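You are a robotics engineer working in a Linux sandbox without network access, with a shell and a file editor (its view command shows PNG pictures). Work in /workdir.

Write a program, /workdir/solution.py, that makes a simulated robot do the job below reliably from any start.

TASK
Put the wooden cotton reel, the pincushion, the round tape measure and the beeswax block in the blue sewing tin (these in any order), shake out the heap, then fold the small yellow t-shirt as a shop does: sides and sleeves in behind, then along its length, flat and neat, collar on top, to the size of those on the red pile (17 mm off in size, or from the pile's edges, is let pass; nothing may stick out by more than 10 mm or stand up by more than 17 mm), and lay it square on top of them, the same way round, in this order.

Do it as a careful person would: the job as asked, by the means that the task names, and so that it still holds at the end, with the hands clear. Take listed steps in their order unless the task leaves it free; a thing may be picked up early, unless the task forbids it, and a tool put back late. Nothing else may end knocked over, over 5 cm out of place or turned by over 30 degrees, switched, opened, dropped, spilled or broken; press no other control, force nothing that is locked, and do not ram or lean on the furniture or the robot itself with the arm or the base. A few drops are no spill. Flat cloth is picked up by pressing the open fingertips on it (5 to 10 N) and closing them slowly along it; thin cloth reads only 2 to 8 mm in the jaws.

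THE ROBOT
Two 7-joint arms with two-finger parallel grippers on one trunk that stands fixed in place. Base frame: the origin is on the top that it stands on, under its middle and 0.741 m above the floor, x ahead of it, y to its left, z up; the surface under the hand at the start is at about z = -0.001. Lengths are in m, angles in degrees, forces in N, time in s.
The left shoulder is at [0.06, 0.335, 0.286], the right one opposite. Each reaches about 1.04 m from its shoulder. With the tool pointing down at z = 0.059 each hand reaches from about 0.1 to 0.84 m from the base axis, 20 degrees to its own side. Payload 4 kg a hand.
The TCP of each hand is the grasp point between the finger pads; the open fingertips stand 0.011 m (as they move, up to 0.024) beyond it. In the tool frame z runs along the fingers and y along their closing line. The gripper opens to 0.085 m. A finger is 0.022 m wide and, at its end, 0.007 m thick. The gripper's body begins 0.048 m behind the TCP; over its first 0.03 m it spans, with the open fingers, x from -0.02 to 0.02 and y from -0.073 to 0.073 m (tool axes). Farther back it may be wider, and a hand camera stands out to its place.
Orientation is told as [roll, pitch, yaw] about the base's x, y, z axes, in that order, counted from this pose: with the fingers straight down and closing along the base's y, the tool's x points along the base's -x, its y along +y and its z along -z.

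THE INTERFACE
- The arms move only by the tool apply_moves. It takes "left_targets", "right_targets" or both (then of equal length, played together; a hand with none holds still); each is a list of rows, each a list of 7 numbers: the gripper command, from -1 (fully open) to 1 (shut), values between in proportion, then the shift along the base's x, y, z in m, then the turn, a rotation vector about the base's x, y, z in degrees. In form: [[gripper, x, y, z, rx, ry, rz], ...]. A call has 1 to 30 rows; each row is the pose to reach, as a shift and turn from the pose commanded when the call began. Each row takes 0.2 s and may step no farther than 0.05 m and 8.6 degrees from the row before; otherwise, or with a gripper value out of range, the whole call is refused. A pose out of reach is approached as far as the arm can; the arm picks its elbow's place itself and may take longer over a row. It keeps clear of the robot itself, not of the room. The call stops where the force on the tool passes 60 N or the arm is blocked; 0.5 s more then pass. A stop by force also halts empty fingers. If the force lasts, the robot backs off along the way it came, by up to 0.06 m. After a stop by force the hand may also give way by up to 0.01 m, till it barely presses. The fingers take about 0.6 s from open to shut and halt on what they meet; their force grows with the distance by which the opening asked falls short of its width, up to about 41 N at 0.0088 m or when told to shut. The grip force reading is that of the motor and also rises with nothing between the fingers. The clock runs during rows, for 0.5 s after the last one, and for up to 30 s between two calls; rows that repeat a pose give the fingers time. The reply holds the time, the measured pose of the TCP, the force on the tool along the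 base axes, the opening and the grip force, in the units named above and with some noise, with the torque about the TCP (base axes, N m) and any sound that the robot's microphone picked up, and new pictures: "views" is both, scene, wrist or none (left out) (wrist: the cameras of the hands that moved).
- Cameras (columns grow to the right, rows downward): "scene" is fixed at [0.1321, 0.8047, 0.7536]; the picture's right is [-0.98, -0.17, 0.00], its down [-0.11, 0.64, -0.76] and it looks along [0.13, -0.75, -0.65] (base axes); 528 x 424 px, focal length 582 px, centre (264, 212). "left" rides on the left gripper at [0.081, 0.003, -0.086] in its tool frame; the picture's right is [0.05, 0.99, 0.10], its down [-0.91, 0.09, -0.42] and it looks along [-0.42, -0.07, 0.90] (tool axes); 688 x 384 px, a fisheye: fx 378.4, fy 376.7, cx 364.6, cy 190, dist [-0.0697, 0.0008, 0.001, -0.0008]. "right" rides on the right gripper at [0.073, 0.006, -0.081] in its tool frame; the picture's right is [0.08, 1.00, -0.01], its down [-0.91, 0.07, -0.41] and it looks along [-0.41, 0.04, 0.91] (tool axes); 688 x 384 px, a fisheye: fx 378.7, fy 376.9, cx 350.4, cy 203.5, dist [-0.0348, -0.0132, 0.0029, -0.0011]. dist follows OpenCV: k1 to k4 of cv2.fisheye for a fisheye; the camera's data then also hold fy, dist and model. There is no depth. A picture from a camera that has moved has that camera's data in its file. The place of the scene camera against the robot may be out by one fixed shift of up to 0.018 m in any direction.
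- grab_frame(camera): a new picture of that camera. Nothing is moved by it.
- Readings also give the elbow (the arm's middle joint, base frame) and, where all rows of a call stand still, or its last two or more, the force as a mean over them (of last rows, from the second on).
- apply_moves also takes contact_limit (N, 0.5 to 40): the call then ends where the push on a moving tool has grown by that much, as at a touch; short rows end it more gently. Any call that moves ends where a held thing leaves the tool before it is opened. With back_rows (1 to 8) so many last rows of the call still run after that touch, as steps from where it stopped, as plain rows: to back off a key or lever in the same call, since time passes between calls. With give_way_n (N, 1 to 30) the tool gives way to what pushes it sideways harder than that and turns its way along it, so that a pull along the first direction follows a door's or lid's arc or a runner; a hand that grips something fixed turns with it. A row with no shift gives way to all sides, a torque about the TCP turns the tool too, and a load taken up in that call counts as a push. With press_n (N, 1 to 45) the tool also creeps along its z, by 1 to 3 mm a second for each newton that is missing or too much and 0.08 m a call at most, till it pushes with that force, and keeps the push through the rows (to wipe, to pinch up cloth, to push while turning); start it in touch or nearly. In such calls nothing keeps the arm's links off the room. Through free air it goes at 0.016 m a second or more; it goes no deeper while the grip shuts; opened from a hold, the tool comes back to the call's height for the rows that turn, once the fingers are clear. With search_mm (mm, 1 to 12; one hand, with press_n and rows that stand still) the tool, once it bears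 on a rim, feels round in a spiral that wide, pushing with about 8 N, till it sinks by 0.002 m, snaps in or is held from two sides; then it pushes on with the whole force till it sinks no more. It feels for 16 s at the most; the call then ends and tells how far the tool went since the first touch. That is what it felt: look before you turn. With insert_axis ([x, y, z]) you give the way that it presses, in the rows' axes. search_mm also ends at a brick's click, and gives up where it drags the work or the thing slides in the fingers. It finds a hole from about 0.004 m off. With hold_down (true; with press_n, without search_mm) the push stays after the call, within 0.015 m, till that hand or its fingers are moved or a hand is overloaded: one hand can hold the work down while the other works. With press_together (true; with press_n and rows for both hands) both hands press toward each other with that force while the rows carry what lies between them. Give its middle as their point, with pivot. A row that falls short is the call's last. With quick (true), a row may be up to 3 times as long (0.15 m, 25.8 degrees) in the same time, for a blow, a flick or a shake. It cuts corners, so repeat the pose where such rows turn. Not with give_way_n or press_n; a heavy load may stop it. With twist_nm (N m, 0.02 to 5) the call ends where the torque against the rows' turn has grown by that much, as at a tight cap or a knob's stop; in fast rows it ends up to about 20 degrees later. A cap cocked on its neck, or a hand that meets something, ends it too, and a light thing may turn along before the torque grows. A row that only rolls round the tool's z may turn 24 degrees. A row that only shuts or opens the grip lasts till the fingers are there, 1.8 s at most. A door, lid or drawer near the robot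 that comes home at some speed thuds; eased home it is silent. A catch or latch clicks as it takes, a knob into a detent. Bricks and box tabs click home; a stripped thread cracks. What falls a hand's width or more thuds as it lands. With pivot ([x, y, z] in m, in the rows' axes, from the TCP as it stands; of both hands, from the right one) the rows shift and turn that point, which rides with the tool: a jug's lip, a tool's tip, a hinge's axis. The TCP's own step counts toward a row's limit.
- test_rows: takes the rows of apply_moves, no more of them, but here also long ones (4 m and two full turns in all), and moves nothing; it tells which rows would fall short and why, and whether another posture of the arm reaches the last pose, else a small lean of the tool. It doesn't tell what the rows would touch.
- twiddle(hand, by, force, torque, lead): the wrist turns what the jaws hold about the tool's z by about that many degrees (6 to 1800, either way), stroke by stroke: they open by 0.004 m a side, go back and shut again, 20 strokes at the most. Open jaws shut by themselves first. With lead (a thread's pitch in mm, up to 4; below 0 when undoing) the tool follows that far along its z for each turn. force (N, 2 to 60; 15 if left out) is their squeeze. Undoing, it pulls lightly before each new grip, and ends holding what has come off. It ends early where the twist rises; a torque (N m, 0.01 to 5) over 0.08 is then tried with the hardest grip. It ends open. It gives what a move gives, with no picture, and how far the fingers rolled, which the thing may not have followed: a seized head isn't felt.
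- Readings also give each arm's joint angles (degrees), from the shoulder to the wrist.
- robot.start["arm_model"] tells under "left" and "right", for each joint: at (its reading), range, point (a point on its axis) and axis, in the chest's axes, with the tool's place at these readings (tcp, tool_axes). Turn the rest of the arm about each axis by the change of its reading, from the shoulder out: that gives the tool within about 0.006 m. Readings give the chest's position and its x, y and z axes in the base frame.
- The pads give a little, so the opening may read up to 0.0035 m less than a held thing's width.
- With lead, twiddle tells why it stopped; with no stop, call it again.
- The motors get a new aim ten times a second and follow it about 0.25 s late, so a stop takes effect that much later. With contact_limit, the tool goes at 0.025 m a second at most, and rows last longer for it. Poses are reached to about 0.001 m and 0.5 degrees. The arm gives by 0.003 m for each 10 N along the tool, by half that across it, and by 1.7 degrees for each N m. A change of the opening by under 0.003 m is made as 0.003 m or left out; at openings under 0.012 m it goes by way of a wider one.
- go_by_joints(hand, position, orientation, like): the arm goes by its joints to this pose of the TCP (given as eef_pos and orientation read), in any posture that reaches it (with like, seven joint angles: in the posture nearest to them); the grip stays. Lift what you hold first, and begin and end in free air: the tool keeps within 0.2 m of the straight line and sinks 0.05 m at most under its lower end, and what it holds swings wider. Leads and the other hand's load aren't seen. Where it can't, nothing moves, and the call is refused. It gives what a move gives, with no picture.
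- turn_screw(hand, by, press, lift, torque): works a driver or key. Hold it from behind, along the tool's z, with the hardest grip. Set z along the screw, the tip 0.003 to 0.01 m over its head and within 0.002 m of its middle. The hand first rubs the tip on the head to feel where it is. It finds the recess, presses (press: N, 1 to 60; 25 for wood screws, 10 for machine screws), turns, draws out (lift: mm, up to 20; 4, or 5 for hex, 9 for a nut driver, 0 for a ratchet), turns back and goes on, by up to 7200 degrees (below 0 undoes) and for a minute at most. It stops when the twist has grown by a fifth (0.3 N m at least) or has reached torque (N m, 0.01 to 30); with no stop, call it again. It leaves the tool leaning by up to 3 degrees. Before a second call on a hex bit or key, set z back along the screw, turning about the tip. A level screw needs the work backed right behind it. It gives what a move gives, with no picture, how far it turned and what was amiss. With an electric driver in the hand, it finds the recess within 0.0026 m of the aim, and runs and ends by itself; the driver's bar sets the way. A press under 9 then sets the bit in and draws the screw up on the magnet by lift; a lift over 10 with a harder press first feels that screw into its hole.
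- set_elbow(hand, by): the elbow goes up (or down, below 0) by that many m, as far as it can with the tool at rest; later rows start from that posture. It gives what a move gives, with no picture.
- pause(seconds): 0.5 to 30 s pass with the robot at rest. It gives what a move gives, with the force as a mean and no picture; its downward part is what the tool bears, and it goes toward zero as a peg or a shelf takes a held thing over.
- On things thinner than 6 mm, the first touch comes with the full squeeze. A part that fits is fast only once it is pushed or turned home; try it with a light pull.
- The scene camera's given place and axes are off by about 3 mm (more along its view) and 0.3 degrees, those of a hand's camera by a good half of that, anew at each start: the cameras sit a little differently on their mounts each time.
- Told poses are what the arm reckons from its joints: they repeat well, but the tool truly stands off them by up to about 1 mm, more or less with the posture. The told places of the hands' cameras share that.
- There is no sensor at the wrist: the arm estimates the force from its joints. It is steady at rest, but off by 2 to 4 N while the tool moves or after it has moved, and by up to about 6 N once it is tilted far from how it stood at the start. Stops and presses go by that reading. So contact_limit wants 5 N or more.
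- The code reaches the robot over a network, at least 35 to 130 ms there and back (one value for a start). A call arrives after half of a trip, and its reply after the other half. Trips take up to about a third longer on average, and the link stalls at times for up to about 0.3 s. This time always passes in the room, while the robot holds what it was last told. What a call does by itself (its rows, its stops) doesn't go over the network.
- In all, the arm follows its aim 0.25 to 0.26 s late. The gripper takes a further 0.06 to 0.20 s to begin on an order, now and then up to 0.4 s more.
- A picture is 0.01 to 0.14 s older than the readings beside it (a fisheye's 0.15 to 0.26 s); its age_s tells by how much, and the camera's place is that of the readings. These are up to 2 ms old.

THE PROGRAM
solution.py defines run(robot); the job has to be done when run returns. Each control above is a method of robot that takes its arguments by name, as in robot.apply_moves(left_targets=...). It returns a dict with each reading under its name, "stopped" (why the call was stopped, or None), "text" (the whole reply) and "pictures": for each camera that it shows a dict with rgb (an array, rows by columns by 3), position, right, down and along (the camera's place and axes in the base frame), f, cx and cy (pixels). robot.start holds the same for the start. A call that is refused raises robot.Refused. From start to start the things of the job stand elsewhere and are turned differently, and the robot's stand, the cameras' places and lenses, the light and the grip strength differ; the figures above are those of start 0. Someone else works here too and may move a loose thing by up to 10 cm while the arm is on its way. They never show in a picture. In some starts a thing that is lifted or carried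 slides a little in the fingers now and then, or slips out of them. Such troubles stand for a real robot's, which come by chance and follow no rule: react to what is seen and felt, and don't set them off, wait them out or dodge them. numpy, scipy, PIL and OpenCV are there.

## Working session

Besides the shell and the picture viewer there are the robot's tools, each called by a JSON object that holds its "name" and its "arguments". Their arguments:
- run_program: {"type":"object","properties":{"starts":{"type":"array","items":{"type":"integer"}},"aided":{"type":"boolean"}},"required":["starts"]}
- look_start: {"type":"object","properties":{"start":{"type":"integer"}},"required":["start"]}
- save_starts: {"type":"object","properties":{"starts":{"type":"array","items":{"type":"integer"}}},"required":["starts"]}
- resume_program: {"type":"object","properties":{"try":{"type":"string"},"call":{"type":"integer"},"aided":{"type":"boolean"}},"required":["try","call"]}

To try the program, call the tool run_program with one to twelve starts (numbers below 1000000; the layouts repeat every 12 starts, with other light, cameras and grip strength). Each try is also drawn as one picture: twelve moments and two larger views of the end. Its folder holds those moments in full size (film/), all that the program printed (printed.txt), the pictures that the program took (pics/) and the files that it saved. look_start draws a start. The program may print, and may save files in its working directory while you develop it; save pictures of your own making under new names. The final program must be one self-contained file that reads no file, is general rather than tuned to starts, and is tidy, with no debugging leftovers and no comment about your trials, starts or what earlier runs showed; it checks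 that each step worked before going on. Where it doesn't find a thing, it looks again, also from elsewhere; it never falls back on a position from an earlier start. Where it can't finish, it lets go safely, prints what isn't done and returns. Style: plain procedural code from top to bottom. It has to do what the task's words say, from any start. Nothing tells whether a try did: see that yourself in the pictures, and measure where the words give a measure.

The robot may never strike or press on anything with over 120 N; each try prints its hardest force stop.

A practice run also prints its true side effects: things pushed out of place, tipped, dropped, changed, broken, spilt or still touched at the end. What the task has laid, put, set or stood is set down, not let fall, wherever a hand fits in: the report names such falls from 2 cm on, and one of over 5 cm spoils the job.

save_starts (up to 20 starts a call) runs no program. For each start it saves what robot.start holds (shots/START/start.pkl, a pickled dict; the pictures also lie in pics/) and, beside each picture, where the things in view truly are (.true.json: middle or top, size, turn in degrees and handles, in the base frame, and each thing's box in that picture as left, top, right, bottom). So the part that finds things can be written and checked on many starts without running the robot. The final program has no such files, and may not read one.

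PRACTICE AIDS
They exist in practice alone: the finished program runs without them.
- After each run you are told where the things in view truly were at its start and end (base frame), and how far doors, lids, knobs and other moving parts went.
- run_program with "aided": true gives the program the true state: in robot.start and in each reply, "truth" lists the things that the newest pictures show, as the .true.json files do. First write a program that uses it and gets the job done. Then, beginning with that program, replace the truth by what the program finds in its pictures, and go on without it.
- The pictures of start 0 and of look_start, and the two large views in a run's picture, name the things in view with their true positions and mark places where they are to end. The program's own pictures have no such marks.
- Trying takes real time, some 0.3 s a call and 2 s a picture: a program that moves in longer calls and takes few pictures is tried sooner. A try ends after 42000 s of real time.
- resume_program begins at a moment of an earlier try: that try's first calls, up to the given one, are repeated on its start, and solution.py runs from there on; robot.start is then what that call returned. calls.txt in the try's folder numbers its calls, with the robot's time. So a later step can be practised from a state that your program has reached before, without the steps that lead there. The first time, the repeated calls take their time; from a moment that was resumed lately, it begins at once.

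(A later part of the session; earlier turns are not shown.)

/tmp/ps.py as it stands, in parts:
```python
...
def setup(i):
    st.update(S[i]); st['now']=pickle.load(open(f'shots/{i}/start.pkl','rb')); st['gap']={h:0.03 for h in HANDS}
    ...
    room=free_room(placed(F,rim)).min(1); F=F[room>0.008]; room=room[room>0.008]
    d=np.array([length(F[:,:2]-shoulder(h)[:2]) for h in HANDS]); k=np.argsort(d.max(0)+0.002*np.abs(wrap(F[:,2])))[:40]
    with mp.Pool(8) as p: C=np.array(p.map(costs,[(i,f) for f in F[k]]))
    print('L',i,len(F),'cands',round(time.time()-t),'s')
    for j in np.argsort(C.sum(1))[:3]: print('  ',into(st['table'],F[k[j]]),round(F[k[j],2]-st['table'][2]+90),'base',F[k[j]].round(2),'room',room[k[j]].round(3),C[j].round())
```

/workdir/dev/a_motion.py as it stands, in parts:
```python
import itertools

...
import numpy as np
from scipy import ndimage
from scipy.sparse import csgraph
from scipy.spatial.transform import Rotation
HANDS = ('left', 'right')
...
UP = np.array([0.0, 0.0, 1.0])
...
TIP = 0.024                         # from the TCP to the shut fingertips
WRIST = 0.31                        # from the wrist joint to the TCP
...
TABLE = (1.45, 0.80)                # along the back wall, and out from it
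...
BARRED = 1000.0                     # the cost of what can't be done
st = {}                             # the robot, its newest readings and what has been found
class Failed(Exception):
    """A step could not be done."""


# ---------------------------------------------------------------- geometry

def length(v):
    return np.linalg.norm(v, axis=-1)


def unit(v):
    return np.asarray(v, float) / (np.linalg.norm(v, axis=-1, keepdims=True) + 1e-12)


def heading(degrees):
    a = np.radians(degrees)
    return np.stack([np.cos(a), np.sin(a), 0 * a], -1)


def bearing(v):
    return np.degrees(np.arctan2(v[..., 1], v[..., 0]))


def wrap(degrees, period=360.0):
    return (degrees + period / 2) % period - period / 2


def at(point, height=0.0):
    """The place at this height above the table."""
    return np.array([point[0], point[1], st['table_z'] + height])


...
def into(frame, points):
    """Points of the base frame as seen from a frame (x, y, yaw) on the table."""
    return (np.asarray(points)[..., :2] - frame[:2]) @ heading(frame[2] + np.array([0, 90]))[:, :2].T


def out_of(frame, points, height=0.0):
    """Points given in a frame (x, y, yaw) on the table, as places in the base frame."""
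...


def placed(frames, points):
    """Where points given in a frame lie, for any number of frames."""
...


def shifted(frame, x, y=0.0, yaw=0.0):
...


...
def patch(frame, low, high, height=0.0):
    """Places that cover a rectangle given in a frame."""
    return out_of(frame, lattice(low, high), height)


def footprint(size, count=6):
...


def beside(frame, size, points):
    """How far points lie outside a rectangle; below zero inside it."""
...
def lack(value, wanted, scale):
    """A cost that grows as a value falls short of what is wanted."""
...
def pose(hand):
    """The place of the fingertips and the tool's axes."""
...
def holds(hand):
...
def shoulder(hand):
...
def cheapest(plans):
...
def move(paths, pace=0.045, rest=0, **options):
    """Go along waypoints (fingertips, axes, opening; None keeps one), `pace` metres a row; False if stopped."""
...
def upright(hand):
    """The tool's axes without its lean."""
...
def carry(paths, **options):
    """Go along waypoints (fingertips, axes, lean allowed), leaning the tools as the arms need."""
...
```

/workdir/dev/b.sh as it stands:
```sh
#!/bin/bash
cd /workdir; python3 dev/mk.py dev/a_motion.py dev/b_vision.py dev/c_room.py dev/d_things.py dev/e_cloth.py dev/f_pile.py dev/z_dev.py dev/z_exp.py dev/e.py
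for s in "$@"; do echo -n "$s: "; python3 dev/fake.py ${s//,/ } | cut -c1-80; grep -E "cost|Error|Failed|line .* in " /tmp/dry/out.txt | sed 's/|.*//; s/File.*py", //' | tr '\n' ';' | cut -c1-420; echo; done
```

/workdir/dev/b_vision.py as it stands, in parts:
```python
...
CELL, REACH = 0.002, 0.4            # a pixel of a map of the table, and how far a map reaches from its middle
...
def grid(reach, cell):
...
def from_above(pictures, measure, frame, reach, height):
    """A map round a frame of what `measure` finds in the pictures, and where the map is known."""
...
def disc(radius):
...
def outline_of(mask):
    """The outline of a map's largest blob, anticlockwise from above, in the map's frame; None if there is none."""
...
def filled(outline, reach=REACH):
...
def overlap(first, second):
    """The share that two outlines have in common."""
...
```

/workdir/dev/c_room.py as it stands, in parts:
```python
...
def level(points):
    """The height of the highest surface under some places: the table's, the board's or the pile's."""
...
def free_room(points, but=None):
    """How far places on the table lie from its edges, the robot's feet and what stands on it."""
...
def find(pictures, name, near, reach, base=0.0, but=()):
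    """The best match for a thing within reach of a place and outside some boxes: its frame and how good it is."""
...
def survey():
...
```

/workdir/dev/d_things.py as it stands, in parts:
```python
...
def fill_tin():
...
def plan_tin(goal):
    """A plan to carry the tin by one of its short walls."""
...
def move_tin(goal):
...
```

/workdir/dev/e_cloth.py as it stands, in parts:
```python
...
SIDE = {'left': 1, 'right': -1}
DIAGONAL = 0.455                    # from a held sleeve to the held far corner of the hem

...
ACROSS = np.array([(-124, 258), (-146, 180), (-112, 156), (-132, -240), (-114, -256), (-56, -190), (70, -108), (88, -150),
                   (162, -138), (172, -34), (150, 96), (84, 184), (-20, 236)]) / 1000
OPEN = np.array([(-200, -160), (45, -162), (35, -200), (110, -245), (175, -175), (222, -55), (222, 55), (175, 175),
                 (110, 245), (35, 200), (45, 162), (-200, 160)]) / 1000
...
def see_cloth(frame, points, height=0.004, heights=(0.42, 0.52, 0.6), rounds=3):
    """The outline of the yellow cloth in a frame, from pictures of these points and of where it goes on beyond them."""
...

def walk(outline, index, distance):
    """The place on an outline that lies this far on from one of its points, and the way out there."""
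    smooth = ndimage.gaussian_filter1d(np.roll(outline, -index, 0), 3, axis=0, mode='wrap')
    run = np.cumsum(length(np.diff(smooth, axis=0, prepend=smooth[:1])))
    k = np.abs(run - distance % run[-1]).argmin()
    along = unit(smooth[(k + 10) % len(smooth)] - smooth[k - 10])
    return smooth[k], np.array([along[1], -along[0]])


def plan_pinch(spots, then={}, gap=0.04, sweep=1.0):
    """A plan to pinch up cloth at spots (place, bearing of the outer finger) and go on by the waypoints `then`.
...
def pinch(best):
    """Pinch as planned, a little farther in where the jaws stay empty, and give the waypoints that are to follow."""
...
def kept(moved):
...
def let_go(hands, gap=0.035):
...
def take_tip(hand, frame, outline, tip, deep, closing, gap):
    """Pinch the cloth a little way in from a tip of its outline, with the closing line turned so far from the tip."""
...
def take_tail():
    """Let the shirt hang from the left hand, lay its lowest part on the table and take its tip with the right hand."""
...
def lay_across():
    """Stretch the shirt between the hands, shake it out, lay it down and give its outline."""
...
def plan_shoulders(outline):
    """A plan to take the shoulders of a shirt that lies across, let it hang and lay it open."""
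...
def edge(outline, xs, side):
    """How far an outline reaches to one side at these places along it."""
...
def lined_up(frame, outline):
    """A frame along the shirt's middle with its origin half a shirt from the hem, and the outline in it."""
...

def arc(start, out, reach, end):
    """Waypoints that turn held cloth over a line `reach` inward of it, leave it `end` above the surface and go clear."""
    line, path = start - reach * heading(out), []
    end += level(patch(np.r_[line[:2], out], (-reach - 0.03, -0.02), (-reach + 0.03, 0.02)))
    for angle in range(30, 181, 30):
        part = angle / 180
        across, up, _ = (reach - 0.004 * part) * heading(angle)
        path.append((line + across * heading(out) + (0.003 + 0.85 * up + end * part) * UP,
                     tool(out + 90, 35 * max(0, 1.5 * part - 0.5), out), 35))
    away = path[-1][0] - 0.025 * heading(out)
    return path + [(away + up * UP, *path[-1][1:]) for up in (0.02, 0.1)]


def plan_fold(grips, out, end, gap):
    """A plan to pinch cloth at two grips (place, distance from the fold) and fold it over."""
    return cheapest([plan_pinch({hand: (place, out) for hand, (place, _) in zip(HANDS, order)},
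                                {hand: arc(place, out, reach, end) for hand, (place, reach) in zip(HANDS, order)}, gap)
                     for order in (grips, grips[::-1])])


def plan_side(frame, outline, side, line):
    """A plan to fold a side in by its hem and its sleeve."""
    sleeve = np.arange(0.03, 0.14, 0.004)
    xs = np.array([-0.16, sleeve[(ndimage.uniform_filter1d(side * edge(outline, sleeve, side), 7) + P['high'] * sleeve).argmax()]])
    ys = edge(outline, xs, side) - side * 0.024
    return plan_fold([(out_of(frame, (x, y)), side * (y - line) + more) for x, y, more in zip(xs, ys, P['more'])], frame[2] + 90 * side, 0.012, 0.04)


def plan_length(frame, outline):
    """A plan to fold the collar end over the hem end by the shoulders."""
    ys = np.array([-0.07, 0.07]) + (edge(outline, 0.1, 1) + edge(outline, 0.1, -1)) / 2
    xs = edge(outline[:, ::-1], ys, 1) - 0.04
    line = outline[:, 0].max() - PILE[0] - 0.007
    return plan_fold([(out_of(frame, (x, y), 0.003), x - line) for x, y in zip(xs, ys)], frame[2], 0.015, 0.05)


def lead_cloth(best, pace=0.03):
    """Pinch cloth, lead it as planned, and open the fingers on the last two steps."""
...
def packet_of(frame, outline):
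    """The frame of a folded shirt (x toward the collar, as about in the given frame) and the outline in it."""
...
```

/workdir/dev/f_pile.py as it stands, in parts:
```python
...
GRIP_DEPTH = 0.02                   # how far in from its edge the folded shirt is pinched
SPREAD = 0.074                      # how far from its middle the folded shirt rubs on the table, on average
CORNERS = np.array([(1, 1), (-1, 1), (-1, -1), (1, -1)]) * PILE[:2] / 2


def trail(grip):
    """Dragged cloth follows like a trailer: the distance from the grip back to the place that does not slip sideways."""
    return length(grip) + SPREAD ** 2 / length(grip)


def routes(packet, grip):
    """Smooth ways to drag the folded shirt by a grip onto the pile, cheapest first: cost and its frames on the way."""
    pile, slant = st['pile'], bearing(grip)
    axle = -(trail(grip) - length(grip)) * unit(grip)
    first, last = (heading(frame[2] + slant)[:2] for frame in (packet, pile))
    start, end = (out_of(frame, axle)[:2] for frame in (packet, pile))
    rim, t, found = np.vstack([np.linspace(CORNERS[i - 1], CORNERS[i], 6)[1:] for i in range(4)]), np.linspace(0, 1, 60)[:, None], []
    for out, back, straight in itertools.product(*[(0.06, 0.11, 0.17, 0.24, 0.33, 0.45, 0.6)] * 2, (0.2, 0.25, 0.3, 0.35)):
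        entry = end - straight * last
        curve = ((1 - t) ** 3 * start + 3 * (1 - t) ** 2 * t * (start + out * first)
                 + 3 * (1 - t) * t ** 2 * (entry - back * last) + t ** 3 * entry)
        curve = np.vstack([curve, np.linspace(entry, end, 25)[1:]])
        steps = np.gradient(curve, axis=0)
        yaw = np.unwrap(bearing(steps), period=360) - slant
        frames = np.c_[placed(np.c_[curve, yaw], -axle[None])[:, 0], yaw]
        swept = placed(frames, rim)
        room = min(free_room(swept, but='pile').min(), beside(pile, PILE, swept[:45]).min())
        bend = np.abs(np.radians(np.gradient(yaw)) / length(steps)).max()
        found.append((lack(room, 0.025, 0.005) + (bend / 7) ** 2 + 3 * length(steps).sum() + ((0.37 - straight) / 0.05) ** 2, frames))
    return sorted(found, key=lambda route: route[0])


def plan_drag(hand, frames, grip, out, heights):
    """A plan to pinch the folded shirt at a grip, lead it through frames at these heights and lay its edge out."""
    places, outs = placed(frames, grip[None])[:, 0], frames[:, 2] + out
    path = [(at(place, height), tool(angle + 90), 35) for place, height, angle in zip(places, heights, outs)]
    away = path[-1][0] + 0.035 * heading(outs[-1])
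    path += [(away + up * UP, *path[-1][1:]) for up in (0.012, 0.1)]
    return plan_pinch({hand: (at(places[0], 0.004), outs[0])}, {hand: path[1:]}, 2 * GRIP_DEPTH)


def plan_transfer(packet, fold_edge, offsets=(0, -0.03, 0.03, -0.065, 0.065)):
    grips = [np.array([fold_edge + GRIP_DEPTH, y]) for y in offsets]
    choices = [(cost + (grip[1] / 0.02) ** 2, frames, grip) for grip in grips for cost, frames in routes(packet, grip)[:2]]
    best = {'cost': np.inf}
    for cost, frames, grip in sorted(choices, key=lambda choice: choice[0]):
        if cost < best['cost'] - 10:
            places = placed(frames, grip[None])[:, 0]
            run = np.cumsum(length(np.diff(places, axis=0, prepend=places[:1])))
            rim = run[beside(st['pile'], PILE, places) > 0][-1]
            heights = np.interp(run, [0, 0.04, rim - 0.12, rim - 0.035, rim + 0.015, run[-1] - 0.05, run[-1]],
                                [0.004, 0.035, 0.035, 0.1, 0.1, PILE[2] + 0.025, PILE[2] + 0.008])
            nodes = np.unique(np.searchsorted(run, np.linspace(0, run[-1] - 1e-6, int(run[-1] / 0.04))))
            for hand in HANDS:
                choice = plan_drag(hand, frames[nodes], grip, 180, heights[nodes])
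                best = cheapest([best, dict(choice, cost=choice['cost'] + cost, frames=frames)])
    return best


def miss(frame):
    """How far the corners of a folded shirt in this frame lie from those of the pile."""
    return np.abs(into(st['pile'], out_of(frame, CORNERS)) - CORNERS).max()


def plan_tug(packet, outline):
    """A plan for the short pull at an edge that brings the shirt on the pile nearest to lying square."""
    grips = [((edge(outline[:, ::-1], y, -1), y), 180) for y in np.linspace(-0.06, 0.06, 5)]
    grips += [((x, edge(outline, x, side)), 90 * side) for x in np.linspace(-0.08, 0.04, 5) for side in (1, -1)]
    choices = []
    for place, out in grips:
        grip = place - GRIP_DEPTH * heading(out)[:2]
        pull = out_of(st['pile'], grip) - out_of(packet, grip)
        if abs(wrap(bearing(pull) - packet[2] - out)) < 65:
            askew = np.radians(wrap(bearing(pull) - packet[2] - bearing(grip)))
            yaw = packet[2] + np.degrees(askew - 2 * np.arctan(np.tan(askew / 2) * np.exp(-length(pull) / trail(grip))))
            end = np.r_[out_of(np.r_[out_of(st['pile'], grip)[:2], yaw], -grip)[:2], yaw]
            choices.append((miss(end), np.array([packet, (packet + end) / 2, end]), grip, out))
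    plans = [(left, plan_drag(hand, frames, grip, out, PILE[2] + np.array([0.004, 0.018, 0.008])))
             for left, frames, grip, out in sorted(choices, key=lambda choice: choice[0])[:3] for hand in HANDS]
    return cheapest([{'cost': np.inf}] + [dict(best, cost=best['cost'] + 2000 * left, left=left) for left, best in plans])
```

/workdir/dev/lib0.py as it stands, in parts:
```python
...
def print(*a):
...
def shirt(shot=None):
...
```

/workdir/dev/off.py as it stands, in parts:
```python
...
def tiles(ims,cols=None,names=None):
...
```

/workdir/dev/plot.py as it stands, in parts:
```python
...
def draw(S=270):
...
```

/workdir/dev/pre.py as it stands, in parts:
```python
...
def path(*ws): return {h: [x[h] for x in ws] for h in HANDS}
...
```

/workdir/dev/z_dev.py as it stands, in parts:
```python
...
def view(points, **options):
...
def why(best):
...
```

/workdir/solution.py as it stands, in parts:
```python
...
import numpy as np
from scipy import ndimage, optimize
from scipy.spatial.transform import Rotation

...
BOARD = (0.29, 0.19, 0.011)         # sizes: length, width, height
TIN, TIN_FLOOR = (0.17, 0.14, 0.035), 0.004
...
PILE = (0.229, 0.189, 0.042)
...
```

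```bash
cd /workdir && cat > /tmp/w.py <<'E'
__name__='x'; exec(open('/tmp/ps.py').read()); src=open('dev/z_dev.py').read(); exec(src[src.index('def why'):]); log=print
strip=outline_of(filled(np.clip(OPEN,[-1,-.095],[1,.095])))
for i,(u,v,y) in ((0,(.57,.29,0)),(4,(.66,.29,-45)),(7,(.63,.29,0))):
    setup(i); f=shifted(st['table'],u,v,y-90); t=time.time(); b=plan_length(f,strip); print(i,b['cost'],time.time()-t); why(b)
E
python3 /tmp/w.py | cut -c1-130
```

```text
0 1075.1152499449252 1.4773993492126465
why l11/14 s 1009 room 0.086 other 0.012 joint 0 miss 0.000 [ 56  30  -3 145  29  23 -12] [0.189 0.226 0.02 ]
4 5079.1632846903385 1.1314468383789062
why l0/15 s 1004 room 0.132 other 0.088 joint 4 miss 0.272 [63 74  0 14  0 93 73] [ 0.508 -0.547  0.138]
why l1/15 s 1023 room 0.125 other 0.079 joint -13 miss 0.261 [ 63  87   1 -11  -1 105  74] [ 0.508 -0.547  0.058]
why l2/15 s 1004 room 0.113 other 0.079 joint 4 miss 0.259 [64 79  0 14  0 88 75] [ 0.508 -0.547  0.008]
why l3/15 s 1023 room 0.116 other 0.073 joint -13 miss 0.208 [ 63  89   0 -11  -1  98  75] [ 0.491 -0.529  0.044]
why l4/15 s 1004 room 0.144 other 0.067 joint 4 miss 0.143 [63 77 -1 14 -2 77 75] [ 0.473 -0.511  0.08 ]
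7 2046.4998891998541 1.043931007385254
why l11/14 s 1014 room 0.092 other -0.007 joint 53 miss 0.000 [ 77  52   2  80   6  64 -32] [ 0.207 -0.116  0.015]
why l12/14 s 1007 room 0.103 other 0.003 joint 49 miss 0.000 [ 79  51   1  77   5  68 -33] [ 0.187 -0.132  0.035]
why r11/14 s 1016 room 0.004 other -0.007 joint 9 miss 0.000 [ 92  30   7 136  28   8  15] [ 0.12  -0.006  0.015]
why r12/14 s 1010 room 0.002 other 0.003 joint 7 miss 0.000 [ 95  26   6 138  26  11  13] [ 0.101 -0.022  0.035]
why r13/14 s 9 room 0.004 other 0.042 joint 7 miss 0.000 [115  11  17 138  32  25   2] [ 0.101 -0.022  0.115]
```

```bash
cd /workdir && python3 - <<'E'
s=open('/workdir/dev/e_cloth.py').read()
s=s.replace("def arc(start, out, reach, end):","def arc(start, out, reach, end, lean):").replace("35 * max(0, 1.5 * part - 0.5), out), 35))","lean * max(0, 1.5 * part - 0.5), out), 46))")
s=s.replace("def plan_fold(grips, out, end, gap):","def plan_fold(grips, out, end, gap, lean):").replace("arc(place, out, reach, end)","arc(place, out, reach, end, lean)")
s=s.replace("0.012, 0.04)","0.012, 0.04, 30)").replace("frame[2], 0.015, 0.05)","frame[2], 0.015, 0.05, 10)").replace("away = path[-1][0] - 0.025 * heading(out)","away = path[-1][0] - 0.03 * heading(out)")
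open('/workdir/dev/e_cloth.py','w').write(s)
s=open('/tmp/ps.py').read()
s=s.replace("np.argsort(C.sum(1))[:3]","np.argsort(np.minimum(C,1000).sum(1))[:9]").replace("Pool(8)","Pool(2)").replace("d.max(0)+0.002*np.abs(wrap(F[:,2]))","d.max(0)+0.002*np.abs(wrap(F[:,2]))*(i!=4)")
open('/tmp/ps.py','w').write(s)
E
python3 /tmp/w.py | grep -v why;  OMP_NUM_THREADS=1 python3 /tmp/ps.py 4
```

```text
0 7.057440299362678 2.1150598526000977
4 3062.168267561365 1.732574462890625
7 16.107406305713926 1.8916521072387695
L 4 48 cands 104 s
   [0.66 0.29] -45 base [  0.42  -0.36 -46.  ] room 0.009 [  11.   16.   10. 3062.]
   [0.6   0.265] 15 base [ 0.45 -0.42 14.  ] room 0.009 [  13. 3052.   14.   32.]
   [0.63  0.315] -60 base [  0.4   -0.39 -61.  ] room 0.02 [1028.    3.   11. 5073.]
   [0.57 0.29] -15 base [  0.42  -0.45 -16.  ] room 0.019 [   8. 3064.    8. 3090.]
   [0.66  0.265] -30 base [  0.45  -0.36 -31.  ] room 0.009 [   8. 2058.    8. 3063.]
   [0.6  0.29] -15 base [  0.42  -0.42 -16.  ] room 0.025 [   5. 3099.   13. 3040.]
   [0.63  0.265] -30 base [  0.45  -0.39 -31.  ] room 0.012 [  10. 2030.    9. 4062.]
   [0.6  0.24] 0 base [ 0.47 -0.42 -1.  ] room 0.018 [  11. 3090.   10. 5085.]
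   [0.6   0.265] -15 base [  0.45  -0.42 -16.  ] room 0.031 [   8. 3042.   14. 3072.]
```

```bash
cd /workdir && cat > dev/g_job.py <<'E'


# ---------------------------------------------------------------- the job

def reach_cost(hand, places, grip, out):
    """A rough cost for a hand to pinch at a grip, for each of many folding places."""
    leans = np.radians([0, 16, -16, 25, -25, 35, -35])[:, None, None]
    tips = np.c_[placed(places, np.array([grip]))[:, 0], np.zeros(len(places))]
    span = length(tips + (TIP + WRIST) * (np.sin(leans) * heading(places[:, 2] + out + 90) + np.cos(leans) * UP) - shoulder(hand))
    return (lack(span, 0.28, 0.015) + lack(-span, -0.68, 0.012) + 6 * leans[..., 0] ** 2).min(0)


def choose_place():
    """Choose where to fold: with room for the open shirt, and where both hands reach its edges."""
    places = np.array([shifted(st['table'], along, out, yaw - 90) for along in np.arange(0.25, TABLE[0] - 0.25, 0.015)
                       for out in np.arange(0.25, 0.5, 0.015) for yaw in range(-60, 61, 10)])
    room = free_room(placed(places, np.vstack([outline_of(filled(shape))[::20] for shape in (OPEN, ACROSS)]))).min(1)
    places, room = places[room > 0], room[room > 0]
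    costs = lack(room, 0.035, 0.006) + lack(into(st['table'], placed(places, OPEN))[..., 1].min(1), 0.08, 0.015) + (places[:, 2] / 20) ** 2
    for grips, out in (([(-0.16, 0.16), (0.11, 0.24)], 90), ([(-0.16, -0.16), (0.11, -0.24)], 90), ([(0.03, 0.2), (0.16, -0.07)], 30)):
        costs += np.minimum(*(reach_cost('left', places, a, out) + reach_cost('right', places, b, out) for a, b in (grips, grips[::-1])))
    tried, across, flat = [], outline_of(filled(ACROSS)), outline_of(filled(OPEN))
    while len(tried) < 6 and len(places) and min(tried, default=(np.inf,))[0] > costs.min() + 40:
        place = st['place'] = places[costs.argmin()]
        plans = [plan_shoulders(across)] + [plan_side(place, flat, side, side * PILE[1] / 2) for side in (1, -1)]
        tried.append((costs.min() + sum(best['cost'] for best in plans), *place))
        different = (length(places[:, :2] - place[:2]) > 0.025) | (places[:, 2] != place[2])
        places, costs = places[different], costs[different]
    if not tried:
        raise Failed('there is no room to fold')
    st['place'] = np.array(min(tried)[1:])


def see_heap():
    """Search the table for the yellow shirt, and give a frame at it and its outline."""
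    for frame in [st['place'], st['pile']] + [shifted(st['table'], along, 0.4) for along in (0.35, 1.1)]:
        try:
            return frame, see_cloth(frame, patch(frame, (-0.3, -0.15), (0, 0.15)), 0.01)
        except Failed:
            continue
    raise Failed('the yellow shirt is not to be seen')


def parking_place(heap):
    """A place for the tin that is out of the way of the folding and of the way from there to the pile."""
    home = st['tin']
    goals = np.array([np.r_[shifted(st['table'], along, out)[:2], home[2] + wrap(st['table'][2] + yaw - home[2], 180)]
                      for along in np.arange(0.1, TABLE[0], 0.025) for out in np.arange(0.09, TABLE[1], 0.025) for yaw in (0, 45, 90, 135)])
    goals = goals[free_room(placed(goals, footprint(TIN))).min(1) > 0.008]
    swept = placed(np.linspace(home, goals, 14)[1:], footprint(TIN, 5))
    room = np.minimum(free_room(swept), beside(*heap, swept)).min((0, 2))
    _, frames, _ = drag_choices(shifted(st['place'], -0.14, 0, 180), -PILE[0] / 2)[0]
    busy = [(st['place'], (0.47, 0.52)), (st['board'], BOARD)] + [(frame, PILE) for frame in frames[::3]]
    clear = np.min([beside(*box, swept[-1]).min(1) for box in busy], 0)
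    costs = lack(room, 0.02, 0.004) + lack(clear, 0.07, 0.012) + 5 * length(goals[:, :2] - home[:2]) + np.abs(goals[:, 2] - home[2]) / 60
    tried = []
    for k in np.argsort(costs)[:12]:
        if min(tried, default=(np.inf,))[0] > costs[k] + 15:
            tried.append((costs[k] + plan_tin(goals[k])['cost'], *goals[k]))
    return np.array(min(tried)[1:])


def release():
    """Lower whatever the hands hold and open them."""
    hands = [hand for hand in HANDS if holds(hand)]
    if hands:
        low = {hand: at(pose(hand)[0], 0.06 + level(pose(hand)[0])) for hand in hands}
        with contextlib.suppress(Failed):
            carry({hand: [(np.minimum(low[hand], pose(hand)[0]), upright(hand), 86)] for hand in hands})
        with contextlib.suppress(Failed):
            let_go(hands)


def spread(frame, outline, tip):
    """Pick the shirt up by a tip, shake it out and lay it open, face down; give its frame and outline."""
    take_tip('left', frame, outline, tip, 0.018, 0, 0.04)
    take_tail()
    outline = lay_across()
    expect(overlap(outline, ACROSS) > 0.82, 'the shirt is still tangled')
    kept(move(pinch(plan_shoulders(outline))))
    let_go(HANDS)
    outline = see_cloth(st['place'], patch(st['place'], (-0.21, -0.22), (0.22, 0.22)))
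    expect(not print_shows(outline), 'the shirt lies face up')
    frame, outline = lined_up(st['place'], outline)
    expect(overlap(outline, OPEN) > 0.88, 'the shirt does not lie open')
    return frame, outline


def fold(frame, outline):
    """Fold the open shirt's sides in and its collar end over; give the frame and outline of the folded shirt."""
    xs, line = np.linspace(-0.17, 0.13, 13), -WIDTH / 2
    for side in (-1, 1):
        lead_cloth(plan_side(frame, outline, side, line))
        outline = see_cloth(frame, patch(frame, (-0.21, -0.11), (0.23, 0.17 - 0.06 * side)), 0.01)
        expect(np.abs(edge(outline, xs, side) - line).max() < 0.025, 'a side is not folded in straight')
        line = np.median(edge(outline, xs, side)) + WIDTH
    lead_cloth(plan_length(frame, outline))
    return see_packet(shifted(frame, -0.13, 0, 180))


def shake_out_and_fold(frame, outline):
    tip = outline[(length(outline - outline.mean(0)) + 0.3 * np.minimum(free_room(out_of(frame, outline)), 0.1)).argmax()]
    for _ in range(6):
        try:
            return fold(*spread(frame, outline, tip))
        except Failed as trouble:
            print('Starting again with the shirt:', trouble)
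            release()
            frame, outline = see_heap()
            tip = outline[into(st['place'], out_of(frame, outline))[:, 1].argmin()]
    raise Failed('the shirt could not be folded')


def job():
    survey()
    fill_tin()
    home = st['tin']
    see_pile()
    choose_place()
    frame, outline = see_heap()
    move_tin(parking_place((shifted(frame, *(outline.min(0) + outline.max(0)) / 2), np.ptp(outline, axis=0))))
    lay_on_pile(*shake_out_and_fold(frame, outline))
    move_tin(home)
    fill_tin()
E
python3 - <<'E'
def sub(f,a,b):
    s=open(f).read(); assert a in s,(f,a); open(f,'w').write(s.replace(a,b))
E_='/workdir/dev/e_cloth.py'; F='/workdir/dev/f_pile.py'
sub('/workdir/dev/a_motion.py','import itertools','import contextlib\nimport itertools')
sub('/workdir/dev/a_motion.py','''    """A step could not be done."""
''','''    """A step could not be done."""


def expect(true, trouble):
    if not true:
        raise Failed(trouble)
''')
sub(E_,"def walk(",'''def print_shows(outline):
    """Whether the newest map shows the shirt's print, which is on its front."""
    inner = cv2.erode(filled(outline).astype(np.uint8), disc(15))
    return (inner > st['cloth']).sum() * CELL ** 2 > 0.0006


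def walk(''')
sub(E_,"DIAGONAL = 0.455 ","WIDTH = 0.184                       # of the folded shirt\nDIAGONAL = 0.455 ")
sub(E_,'''    return cheapest([plan_pinch({hand: (place, out) for hand, (place, _) in zip(HANDS, order)},
                                {hand: arc(place, out, reach, end, lean) for hand, (place, reach) in zip(HANDS, order)}, gap)
                     for order in (grips, grips[::-1])])''','''    return cheapest([plan_pinch({hand: (place, out) for hand, (place, _) in zip(hands, grips)},
                                {hand: arc(place, out, reach, end, lean) for hand, (place, reach) in zip(hands, grips)}, gap)
                     for hands in (HANDS, HANDS[::-1])])''')
sub(E_,"across, up, _ = (reach - 0.004 * part) * heading(angle)","across, up, _ = [reach - 0.004 * part, min(reach, P['arc']), 0] * heading(angle)")
sub(E_,"    ys = np.array([-0.07, 0.07]) +","    ys = np.array(P['ys']) +")
sub(E_,"xs = edge(outline[:, ::-1], ys, 1) - 0.04","xs = edge(outline[:, ::-1], ys, 1) - P['deep']")
sub(F,'''def plan_transfer(packet, fold_edge, offsets=(0, -0.03, 0.03, -0.065, 0.065)):
    grips = [np.array([fold_edge + GRIP_DEPTH, y]) for y in offsets]
    choices = [(cost + (grip[1] / 0.02) ** 2, frames, grip) for grip in grips for cost, frames in routes(packet, grip)[:2]]
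    best = {'cost': np.inf}
    for cost, frames, grip in sorted(choices, key=lambda choice: choice[0]):
''','''def drag_choices(packet, fold_edge):
    """The best routes for some grips along the fold: cost, frames and grip."""
    grips = [np.array([fold_edge + GRIP_DEPTH, y]) for y in (0, -0.025, 0.025, -0.05, 0.05, -0.075, 0.075)]
    choices = [(cost + (grip[1] / 0.015) ** 2, frames, grip) for grip in grips for cost, frames in routes(packet, grip)[:2]]
    return sorted(choices, key=lambda choice: choice[0])


def plan_transfer(packet, outline):
    best = {'cost': np.inf}
    for cost, frames, grip in drag_choices(packet, np.median(edge(outline[:, ::-1], np.linspace(-0.06, 0.06, 7), -1))):
''')
sub(F,"def trail(",'''def see_pile():
    """Find the frame of the pile's top shirt, with x toward its collar and away from its print."""
    pictures = view(patch(st['pile'], (-0.14, -0.12), (0.14, 0.12), PILE[2]), (0.4, 0.48))
    frame, score = find(pictures, 'pile', st['pile'], 0.12)
    expect(score > SURE, 'the red pile is not to be seen')
    red, cells = from_above(pictures, redness, frame, 0.14, 0.034)[0], grid(0.14, CELL)
    inner = (np.abs(cells) < 0.07).all(2)
    red = red > 0.45 * np.median(red[inner])
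    if cells[inner & ~red][:, 0].sum() > 0:
        frame, red = shifted(frame, 0, 0, 180), red[::-1, ::-1]
    exact = packet_of(frame, outline_of(red))[0]
    st['pile'][:] = exact if length(exact[:2] - frame[:2]) < 0.015 and abs(exact[2] - frame[2]) < 4 else frame


def see_packet(near):
    height = level(near) + 0.012
    outline = see_cloth(near, patch(near, (-0.14, -0.12), (0.14, 0.12), height), height, (0.4, 0.48))
    expect(print_shows(outline), 'the front of the shirt is not on top')
    packet, outline = packet_of(near, outline)
    expect(overlap(outline, CORNERS) > 0.8, 'the folded shirt is out of shape')
    return packet, outline


def trail(''')
open(F,'a').write('''

def lay_on_pile(packet, outline):
    see_pile()
    best = plan_transfer(packet, outline)
    st['route'] = best.get('frames')
    lead_cloth(best, 0.025)
    st['pile'][:2] += DRAWN * unit(best['frames'][-1, :2] - best['frames'][-2, :2])
    for _ in range(3):
        packet, outline = see_packet(st['pile'])
        best = plan_tug(packet, outline)
        if miss(packet) < 0.008 or best['cost'] >= BARRED:
            break
        lead_cloth(best, 0.025)
''')
sub(F,"CORNERS =","DRAWN = 0.007                       # how far the pile's top shirt is drawn along by cloth that slides onto it\nCORNERS =")
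sub(F,"    start, end = (out_of(frame, axle)[:2] for frame in (packet, pile))\n","    start, end = out_of(packet, axle)[:2], out_of(pile, axle)[:2] + DRAWN * last\n")
sub(F,"choices.append((miss(end), np.array([packet, (packet + end) / 2, end]), grip, out))","choices.append((miss(end), np.linspace(packet, end + 0.007 * unit(pull), 3), grip, out))")
sub(F,"rim, t, found = np.vstack([np.linspace(CORNERS[i - 1], CORNERS[i], 6)[1:] for i in range(4)]),","rim, t, found = footprint(PILE),")
E
cat > dev/y_params.py <<'E'
P = dict(wide={'left': 0.11, 'right': 0.1}, high=0.15, more=(0.003, 0.005), arc=0.2, ys=(-0.07, 0.07), deep=0.04)
E
cat > /tmp/pl.py <<'E'
__name__='x'; exec(open('/tmp/ps.py').read()); src=open('dev/z_dev.py').read(); exec(src[src.index('def why'):]); log=print; exec(open('dev/plot.py').read().split('\n',1)[1])
ims=[]
for i in range(12):
    setup(i); t=[time.time()]; choose_place(); t+=[time.time()]; goal=parking_place((np.r_[st['heap'],0],(.2,.2))); t+=[time.time()]; c=plan_tin(goal)['cost']
    st['boxes']['tin']=(goal,TIN); b=plan_transfer(shifted(st['place'],-0.14,0,180),outline_of(filled(CORNERS))); t+=[time.time()]; st['route']=b['frames']
    print(i,into(st['table'],st['place']),round(st['place'][2]-st['table'][2]+90),'tin',round(c),'drag',list(b['path']),round(b['cost']),'room',free_room(placed(b['frames'],footprint(PILE)),'pile').min().round(3),np.diff(t).round()); ims.append(draw())
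tiles(ims,4,range(12))
E
OMP_NUM_THREADS=1 python3 /tmp/pl.py
```

```text
0 [0.55 0.31] 0 tin 1 drag ['left'] 26 room 0.011 [7. 2. 3.]
1 [0.625 0.31 ] 0 tin 0 drag ['left'] 43 room 0.005 [4. 2. 2.]
2 [0.58  0.355] 0 tin 1 drag ['left'] 16 room 0.04 [9. 2. 2.]
3 [0.625 0.31 ] 0 tin 6 drag ['left'] 30 room 0.023 [3. 3. 3.]
4 [0.625 0.28 ] -40 tin 1 drag ['right'] 129 room -0.017 [20.  2.  4.]
5 [0.565 0.31 ] 10 tin 0 drag ['left'] 18 room 0.022 [13.  2.  2.]
6 [0.565 0.31 ] 0 tin 1 drag ['left'] 53 room 0.008 [4. 2. 2.]
7 [0.655 0.31 ] -40 tin 9 drag ['right'] 251 room -0.046 [17.  3.  8.]
8 [0.595 0.28 ] 0 tin 0 drag ['right'] 26 room 0.011 [8. 2. 2.]
9 [0.58  0.295] -10 tin 3 drag ['left'] 43 room 0.001 [6. 2. 3.]
10 [0.625 0.295] 0 tin 5 drag ['left'] 20 room 0.031 [3. 2. 2.]
11 [0.61 0.31] -20 tin 3031 drag ['right'] 262 room -0.049 [10.  4.  6.]
```

View /workdir/pics/a.png

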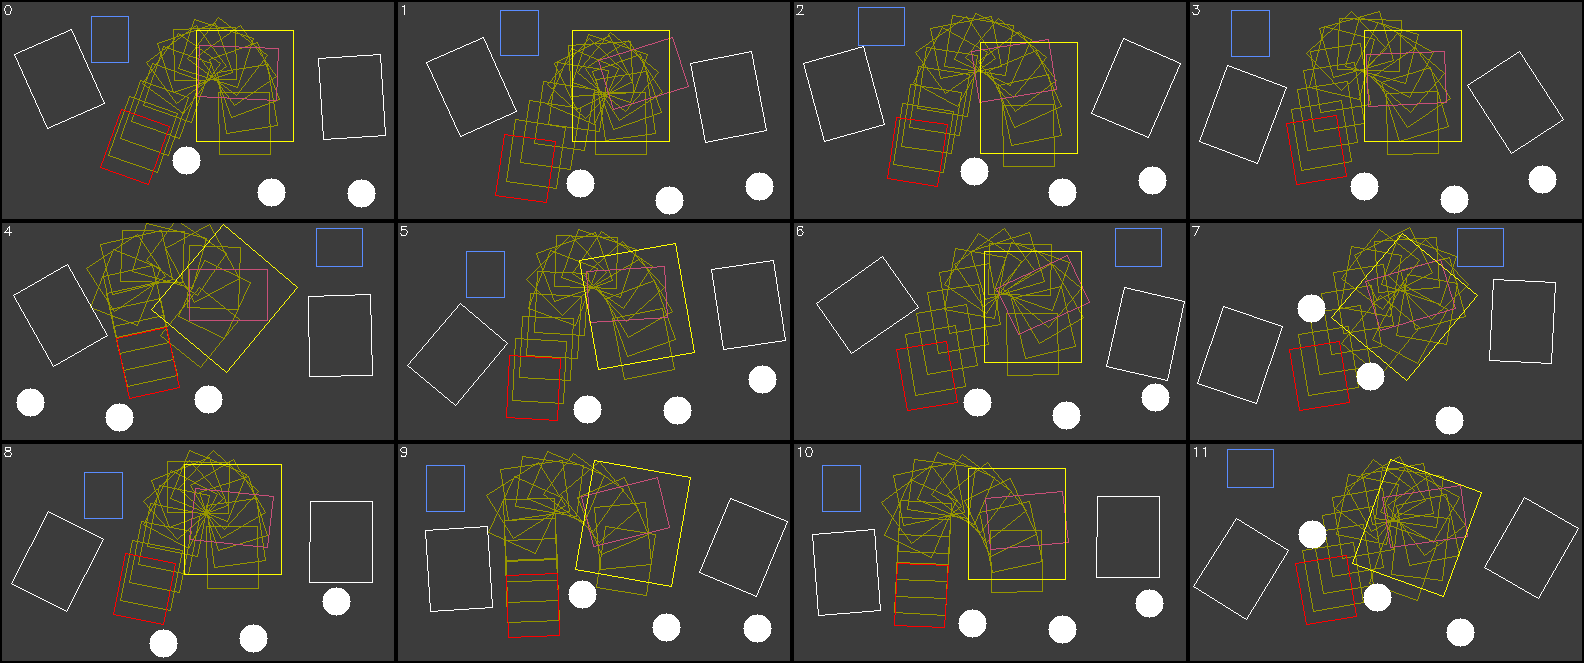

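```bash
cd /workdir && cat > dev/ed.py <<'E'
def sub(f,a,b):
    f='/workdir/dev/'+f+'.py'; s=open(f).read(); assert a in s,(f,a); open(f,'w').write(s.replace(a,b))
def cut(f,a,b,new):
    f='/workdir/dev/'+f+'.py'; s=open(f).read(); i=s.index(a); j=s.index(b,i) if b else len(s); open(f,'w').write(s[:i]+new+s[j:])
E
cd dev; python3 - <<'E'
from ed import *
cut('f_pile','def routes','def plan_drag','''def route(packet, fold_edge, shape):
    """The grip on the fold and the shirt's frames on its way to the pile, for any number of curves of seven numbers."""
    grip = np.c_[np.full(len(shape), fold_edge + GRIP_DEPTH), shape[:, 0]]
    slant, behind = bearing(grip), (trail(grip) - length(grip))[:, None]
    first, last = (heading(frame[2] + slant)[:, :2] for frame in (packet, st['pile']))
    start, end = packet[:2] - behind * first, st['pile'][:2] + (DRAWN - behind) * last
    middle = [out_of(st['table'], shape[:, k:k + 2])[:, :2] for k in (3, 5)]
    poles = np.stack([start, start + shape[:, 1:2] * first, *middle, end - shape[:, 2:3] * last, end], 1)
    t, k = np.linspace(0, 1, 50)[:, None], np.arange(6)
    curve = ([1, 5, 10, 10, 5, 1] * t ** k * (1 - t) ** (5 - k)) @ poles
    ahead = unit(([1, 4, 6, 4, 1] * t ** k[:5] * (1 - t) ** (4 - k[:5])) @ np.diff(poles, axis=1))
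    return grip, np.dstack([curve + behind[:, None] * ahead, np.unwrap(bearing(ahead), period=360) - slant[:, None]])


def best_route(packet, fold_edge):
    """A short, smooth route with room round it, which turns as little as it can at the pile: its grip and frames."""
    rim = footprint(PILE)[beside(np.zeros(3), PILE, footprint(PILE)) > -0.001]

    def cost(shapes):
        grip, frames = route(packet, fold_edge, shapes.T)
        swept = placed(frames[:, 1:], rim)
        steps, turns = length(np.diff(frames[..., :2], axis=1)), np.radians(np.diff(frames[..., 2]))
        near = np.clip(1 - beside(st['pile'], PILE, swept).min(2) / 0.06, 0.0, 1.5)
        crowded = lack(free_room(swept, but='pile').min(2), 0.025, 0.002)
        return (steps * (10 + 20 * near + crowded) + turns ** 2 / steps * (0.3 + 3 * near)).sum(1) + (grip[:, 1] / 0.012) ** 2

    bounds = [(-0.075, 0.075), (0.02, 0.4), (0.05, 0.5)] + [(0, TABLE[0]), (-0.4, TABLE[1])] * 2
    best = optimize.differential_evolution(cost, bounds, maxiter=50, popsize=14, seed=0, polish=False, vectorized=True, updating='deferred')
    grips, frames = route(packet, fold_edge, best.x[None])
    return grips[0], frames[0]


''')
cut('f_pile','def drag_choices','def miss','''def plan_transfer(grip, frames):
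    """A plan to drag the folded shirt low along a route, lifting its fold only over the pile's edge."""
    places = placed(frames, grip[None])[:, 0]
    run = np.cumsum(length(np.diff(places, axis=0, prepend=places[:1])))
    rim, nodes = run[beside(st['pile'], PILE, places) > -0.005][-1], np.linspace(0, run[-1], 2 + int(run[-1] / 0.04))
    heights = np.interp(nodes, [rim - 0.12, rim - 0.035, rim + 0.015, run[-1] - 0.05, run[-1]],
                        [0.035, 0.1, 0.1, PILE[2] + 0.025, PILE[2] + 0.008])
    frames = np.column_stack([np.interp(nodes, run, column) for column in frames.T])
    return cheapest([plan_drag(hand, frames, grip, 180, heights) for hand in HANDS])


''')
sub('f_pile','''    best = plan_transfer(packet, outline)
    st['route'] = best.get('frames')
    lead_cloth(best, 0.025)
    st['pile'][:2] += DRAWN * unit(best['frames'][-1, :2] - best['frames'][-2, :2])
''','''    grip, frames = best_route(packet, np.median(edge(outline[:, ::-1], np.linspace(-0.06, 0.06, 7), -1)))
    lead_cloth(plan_transfer(grip, frames), 0.025)
    st['pile'][:2] += DRAWN * unit(frames[-1, :2] - frames[-2, :2])
''')
sub('a_motion','from scipy import ndimage\n','from scipy import ndimage, optimize\n')
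sub('g_job','def reach_cost','''def best_frame(frames, costs, judge, good):
    """The best of some frames by their rough costs, together with what a closer look by `judge` adds."""
    tried = []
    while len(tried) < 7 and len(frames) and min(tried, default=(np.inf,))[0] > costs.min() + good:
        frame = frames[costs.argmin()]
        tried.append((costs.min() + judge(frame), *frame))
        different = length(frames[:, :2] - frame[:2]) + 0.002 * np.abs(frames[:, 2] - frame[2]) > 0.035
        frames, costs = frames[different], costs[different]
    expect(tried, 'there is no room on the table')
    return np.array(min(tried)[1:])


def reach_cost''')
cut('g_job','    tried, across, flat','def see_heap','''    st['place'] = best_frame(places, costs, folding_cost, 40)


''')
sub('g_job','def choose_place','''def folding_cost(place):
    st['place'] = place
    sides = [plan_side(place, outline_of(filled(OPEN)), side, side * WIDTH / 2) for side in (1, -1)]
    return sum(best['cost'] for best in sides + [plan_shoulders(outline_of(filled(ACROSS)))])


def choose_place''')
sub('g_job','for shape in (OPEN, ACROSS)]','for shape in (OPEN, ACROSS, CORNERS - [0.14, 0])]')
sub('g_job',"_, frames, _ = drag_choices(shifted(st['place'], -0.14, 0, 180), -PILE[0] / 2)[0]","_, frames = best_route(shifted(st['place'], -0.13, 0, 180), -PILE[0] / 2)")
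sub('g_job','frames[::3]]','frames[::2]]')
cut('g_job','    tried = []\n    for k in np.argsort','def release','''    walls = placed(np.linspace(home, goals, 8), np.array([(TIN[0] / 2, 0), (-TIN[0] / 2, 0)]))
    spans = np.array([length(walls - shoulder(hand)[:2]) for hand in HANDS])
    costs += (lack(spans, 0.27, 0.01) + lack(-spans, -0.68, 0.01)).max(1).min((0, 2))
    return best_frame(goals, costs, lambda goal: plan_tin(goal)['cost'], 15)


''')
E
cd ..; sed -i "s/b=plan_transfer(shifted(st\['place'\],-0.14,0,180),outline_of(filled(CORNERS)));/g,fr=best_route(shifted(st['place'],-0.13,0,180),-0.113); b=dict(plan_transfer(g,fr),frames=fr);/; s/,'room',free/,g[1].round(3),'room',free/" /tmp/pl.py; OMP_NUM_THREADS=1 python3 /tmp/pl.py
```

```text
0 [0.55 0.31] 0 tin 1 drag ['left'] 9 0.01 room 0.024 [4. 2. 2.]
1 [0.625 0.31 ] 0 tin 0 drag ['left'] 7 0.019 room 0.01 [4. 2. 2.]
2 [0.58  0.355] 0 tin 1 drag ['left'] 7 0.009 room 0.025 [6. 2. 2.]
3 [0.625 0.31 ] 0 tin 0 drag ['left'] 11 0.021 room 0.019 [3. 2. 2.]
4 [0.64 0.25] -20 tin 0 drag ['right'] 10 0.01 room 0.02 [23.  2.  2.]
5 [0.565 0.31 ] 10 tin 6 drag ['left'] 6 0.008 room 0.021 [6. 2. 2.]
6 [0.565 0.31 ] 0 tin 1 drag ['left'] 7 0.031 room 0.008 [3. 2. 2.]
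7 [0.64  0.265] 0 tin 2046 drag ['right'] 3048 0.018 room -0.002 [18.  2.  2.]
8 [0.61 0.31] 40 tin 0 drag ['right'] 9 0.015 room 0.01 [6. 2. 2.]
9 [0.58 0.28] 0 tin 3 drag ['left'] 12 0.006 room 0.026 [3. 2. 2.]
10 [0.625 0.295] 0 tin 6 drag ['left'] 9 0.006 room 0.021 [3. 2. 2.]
11 [0.58 0.28] -20 tin 8 drag ['right'] 10 0.057 room -0.033 [3. 2. 2.]
```

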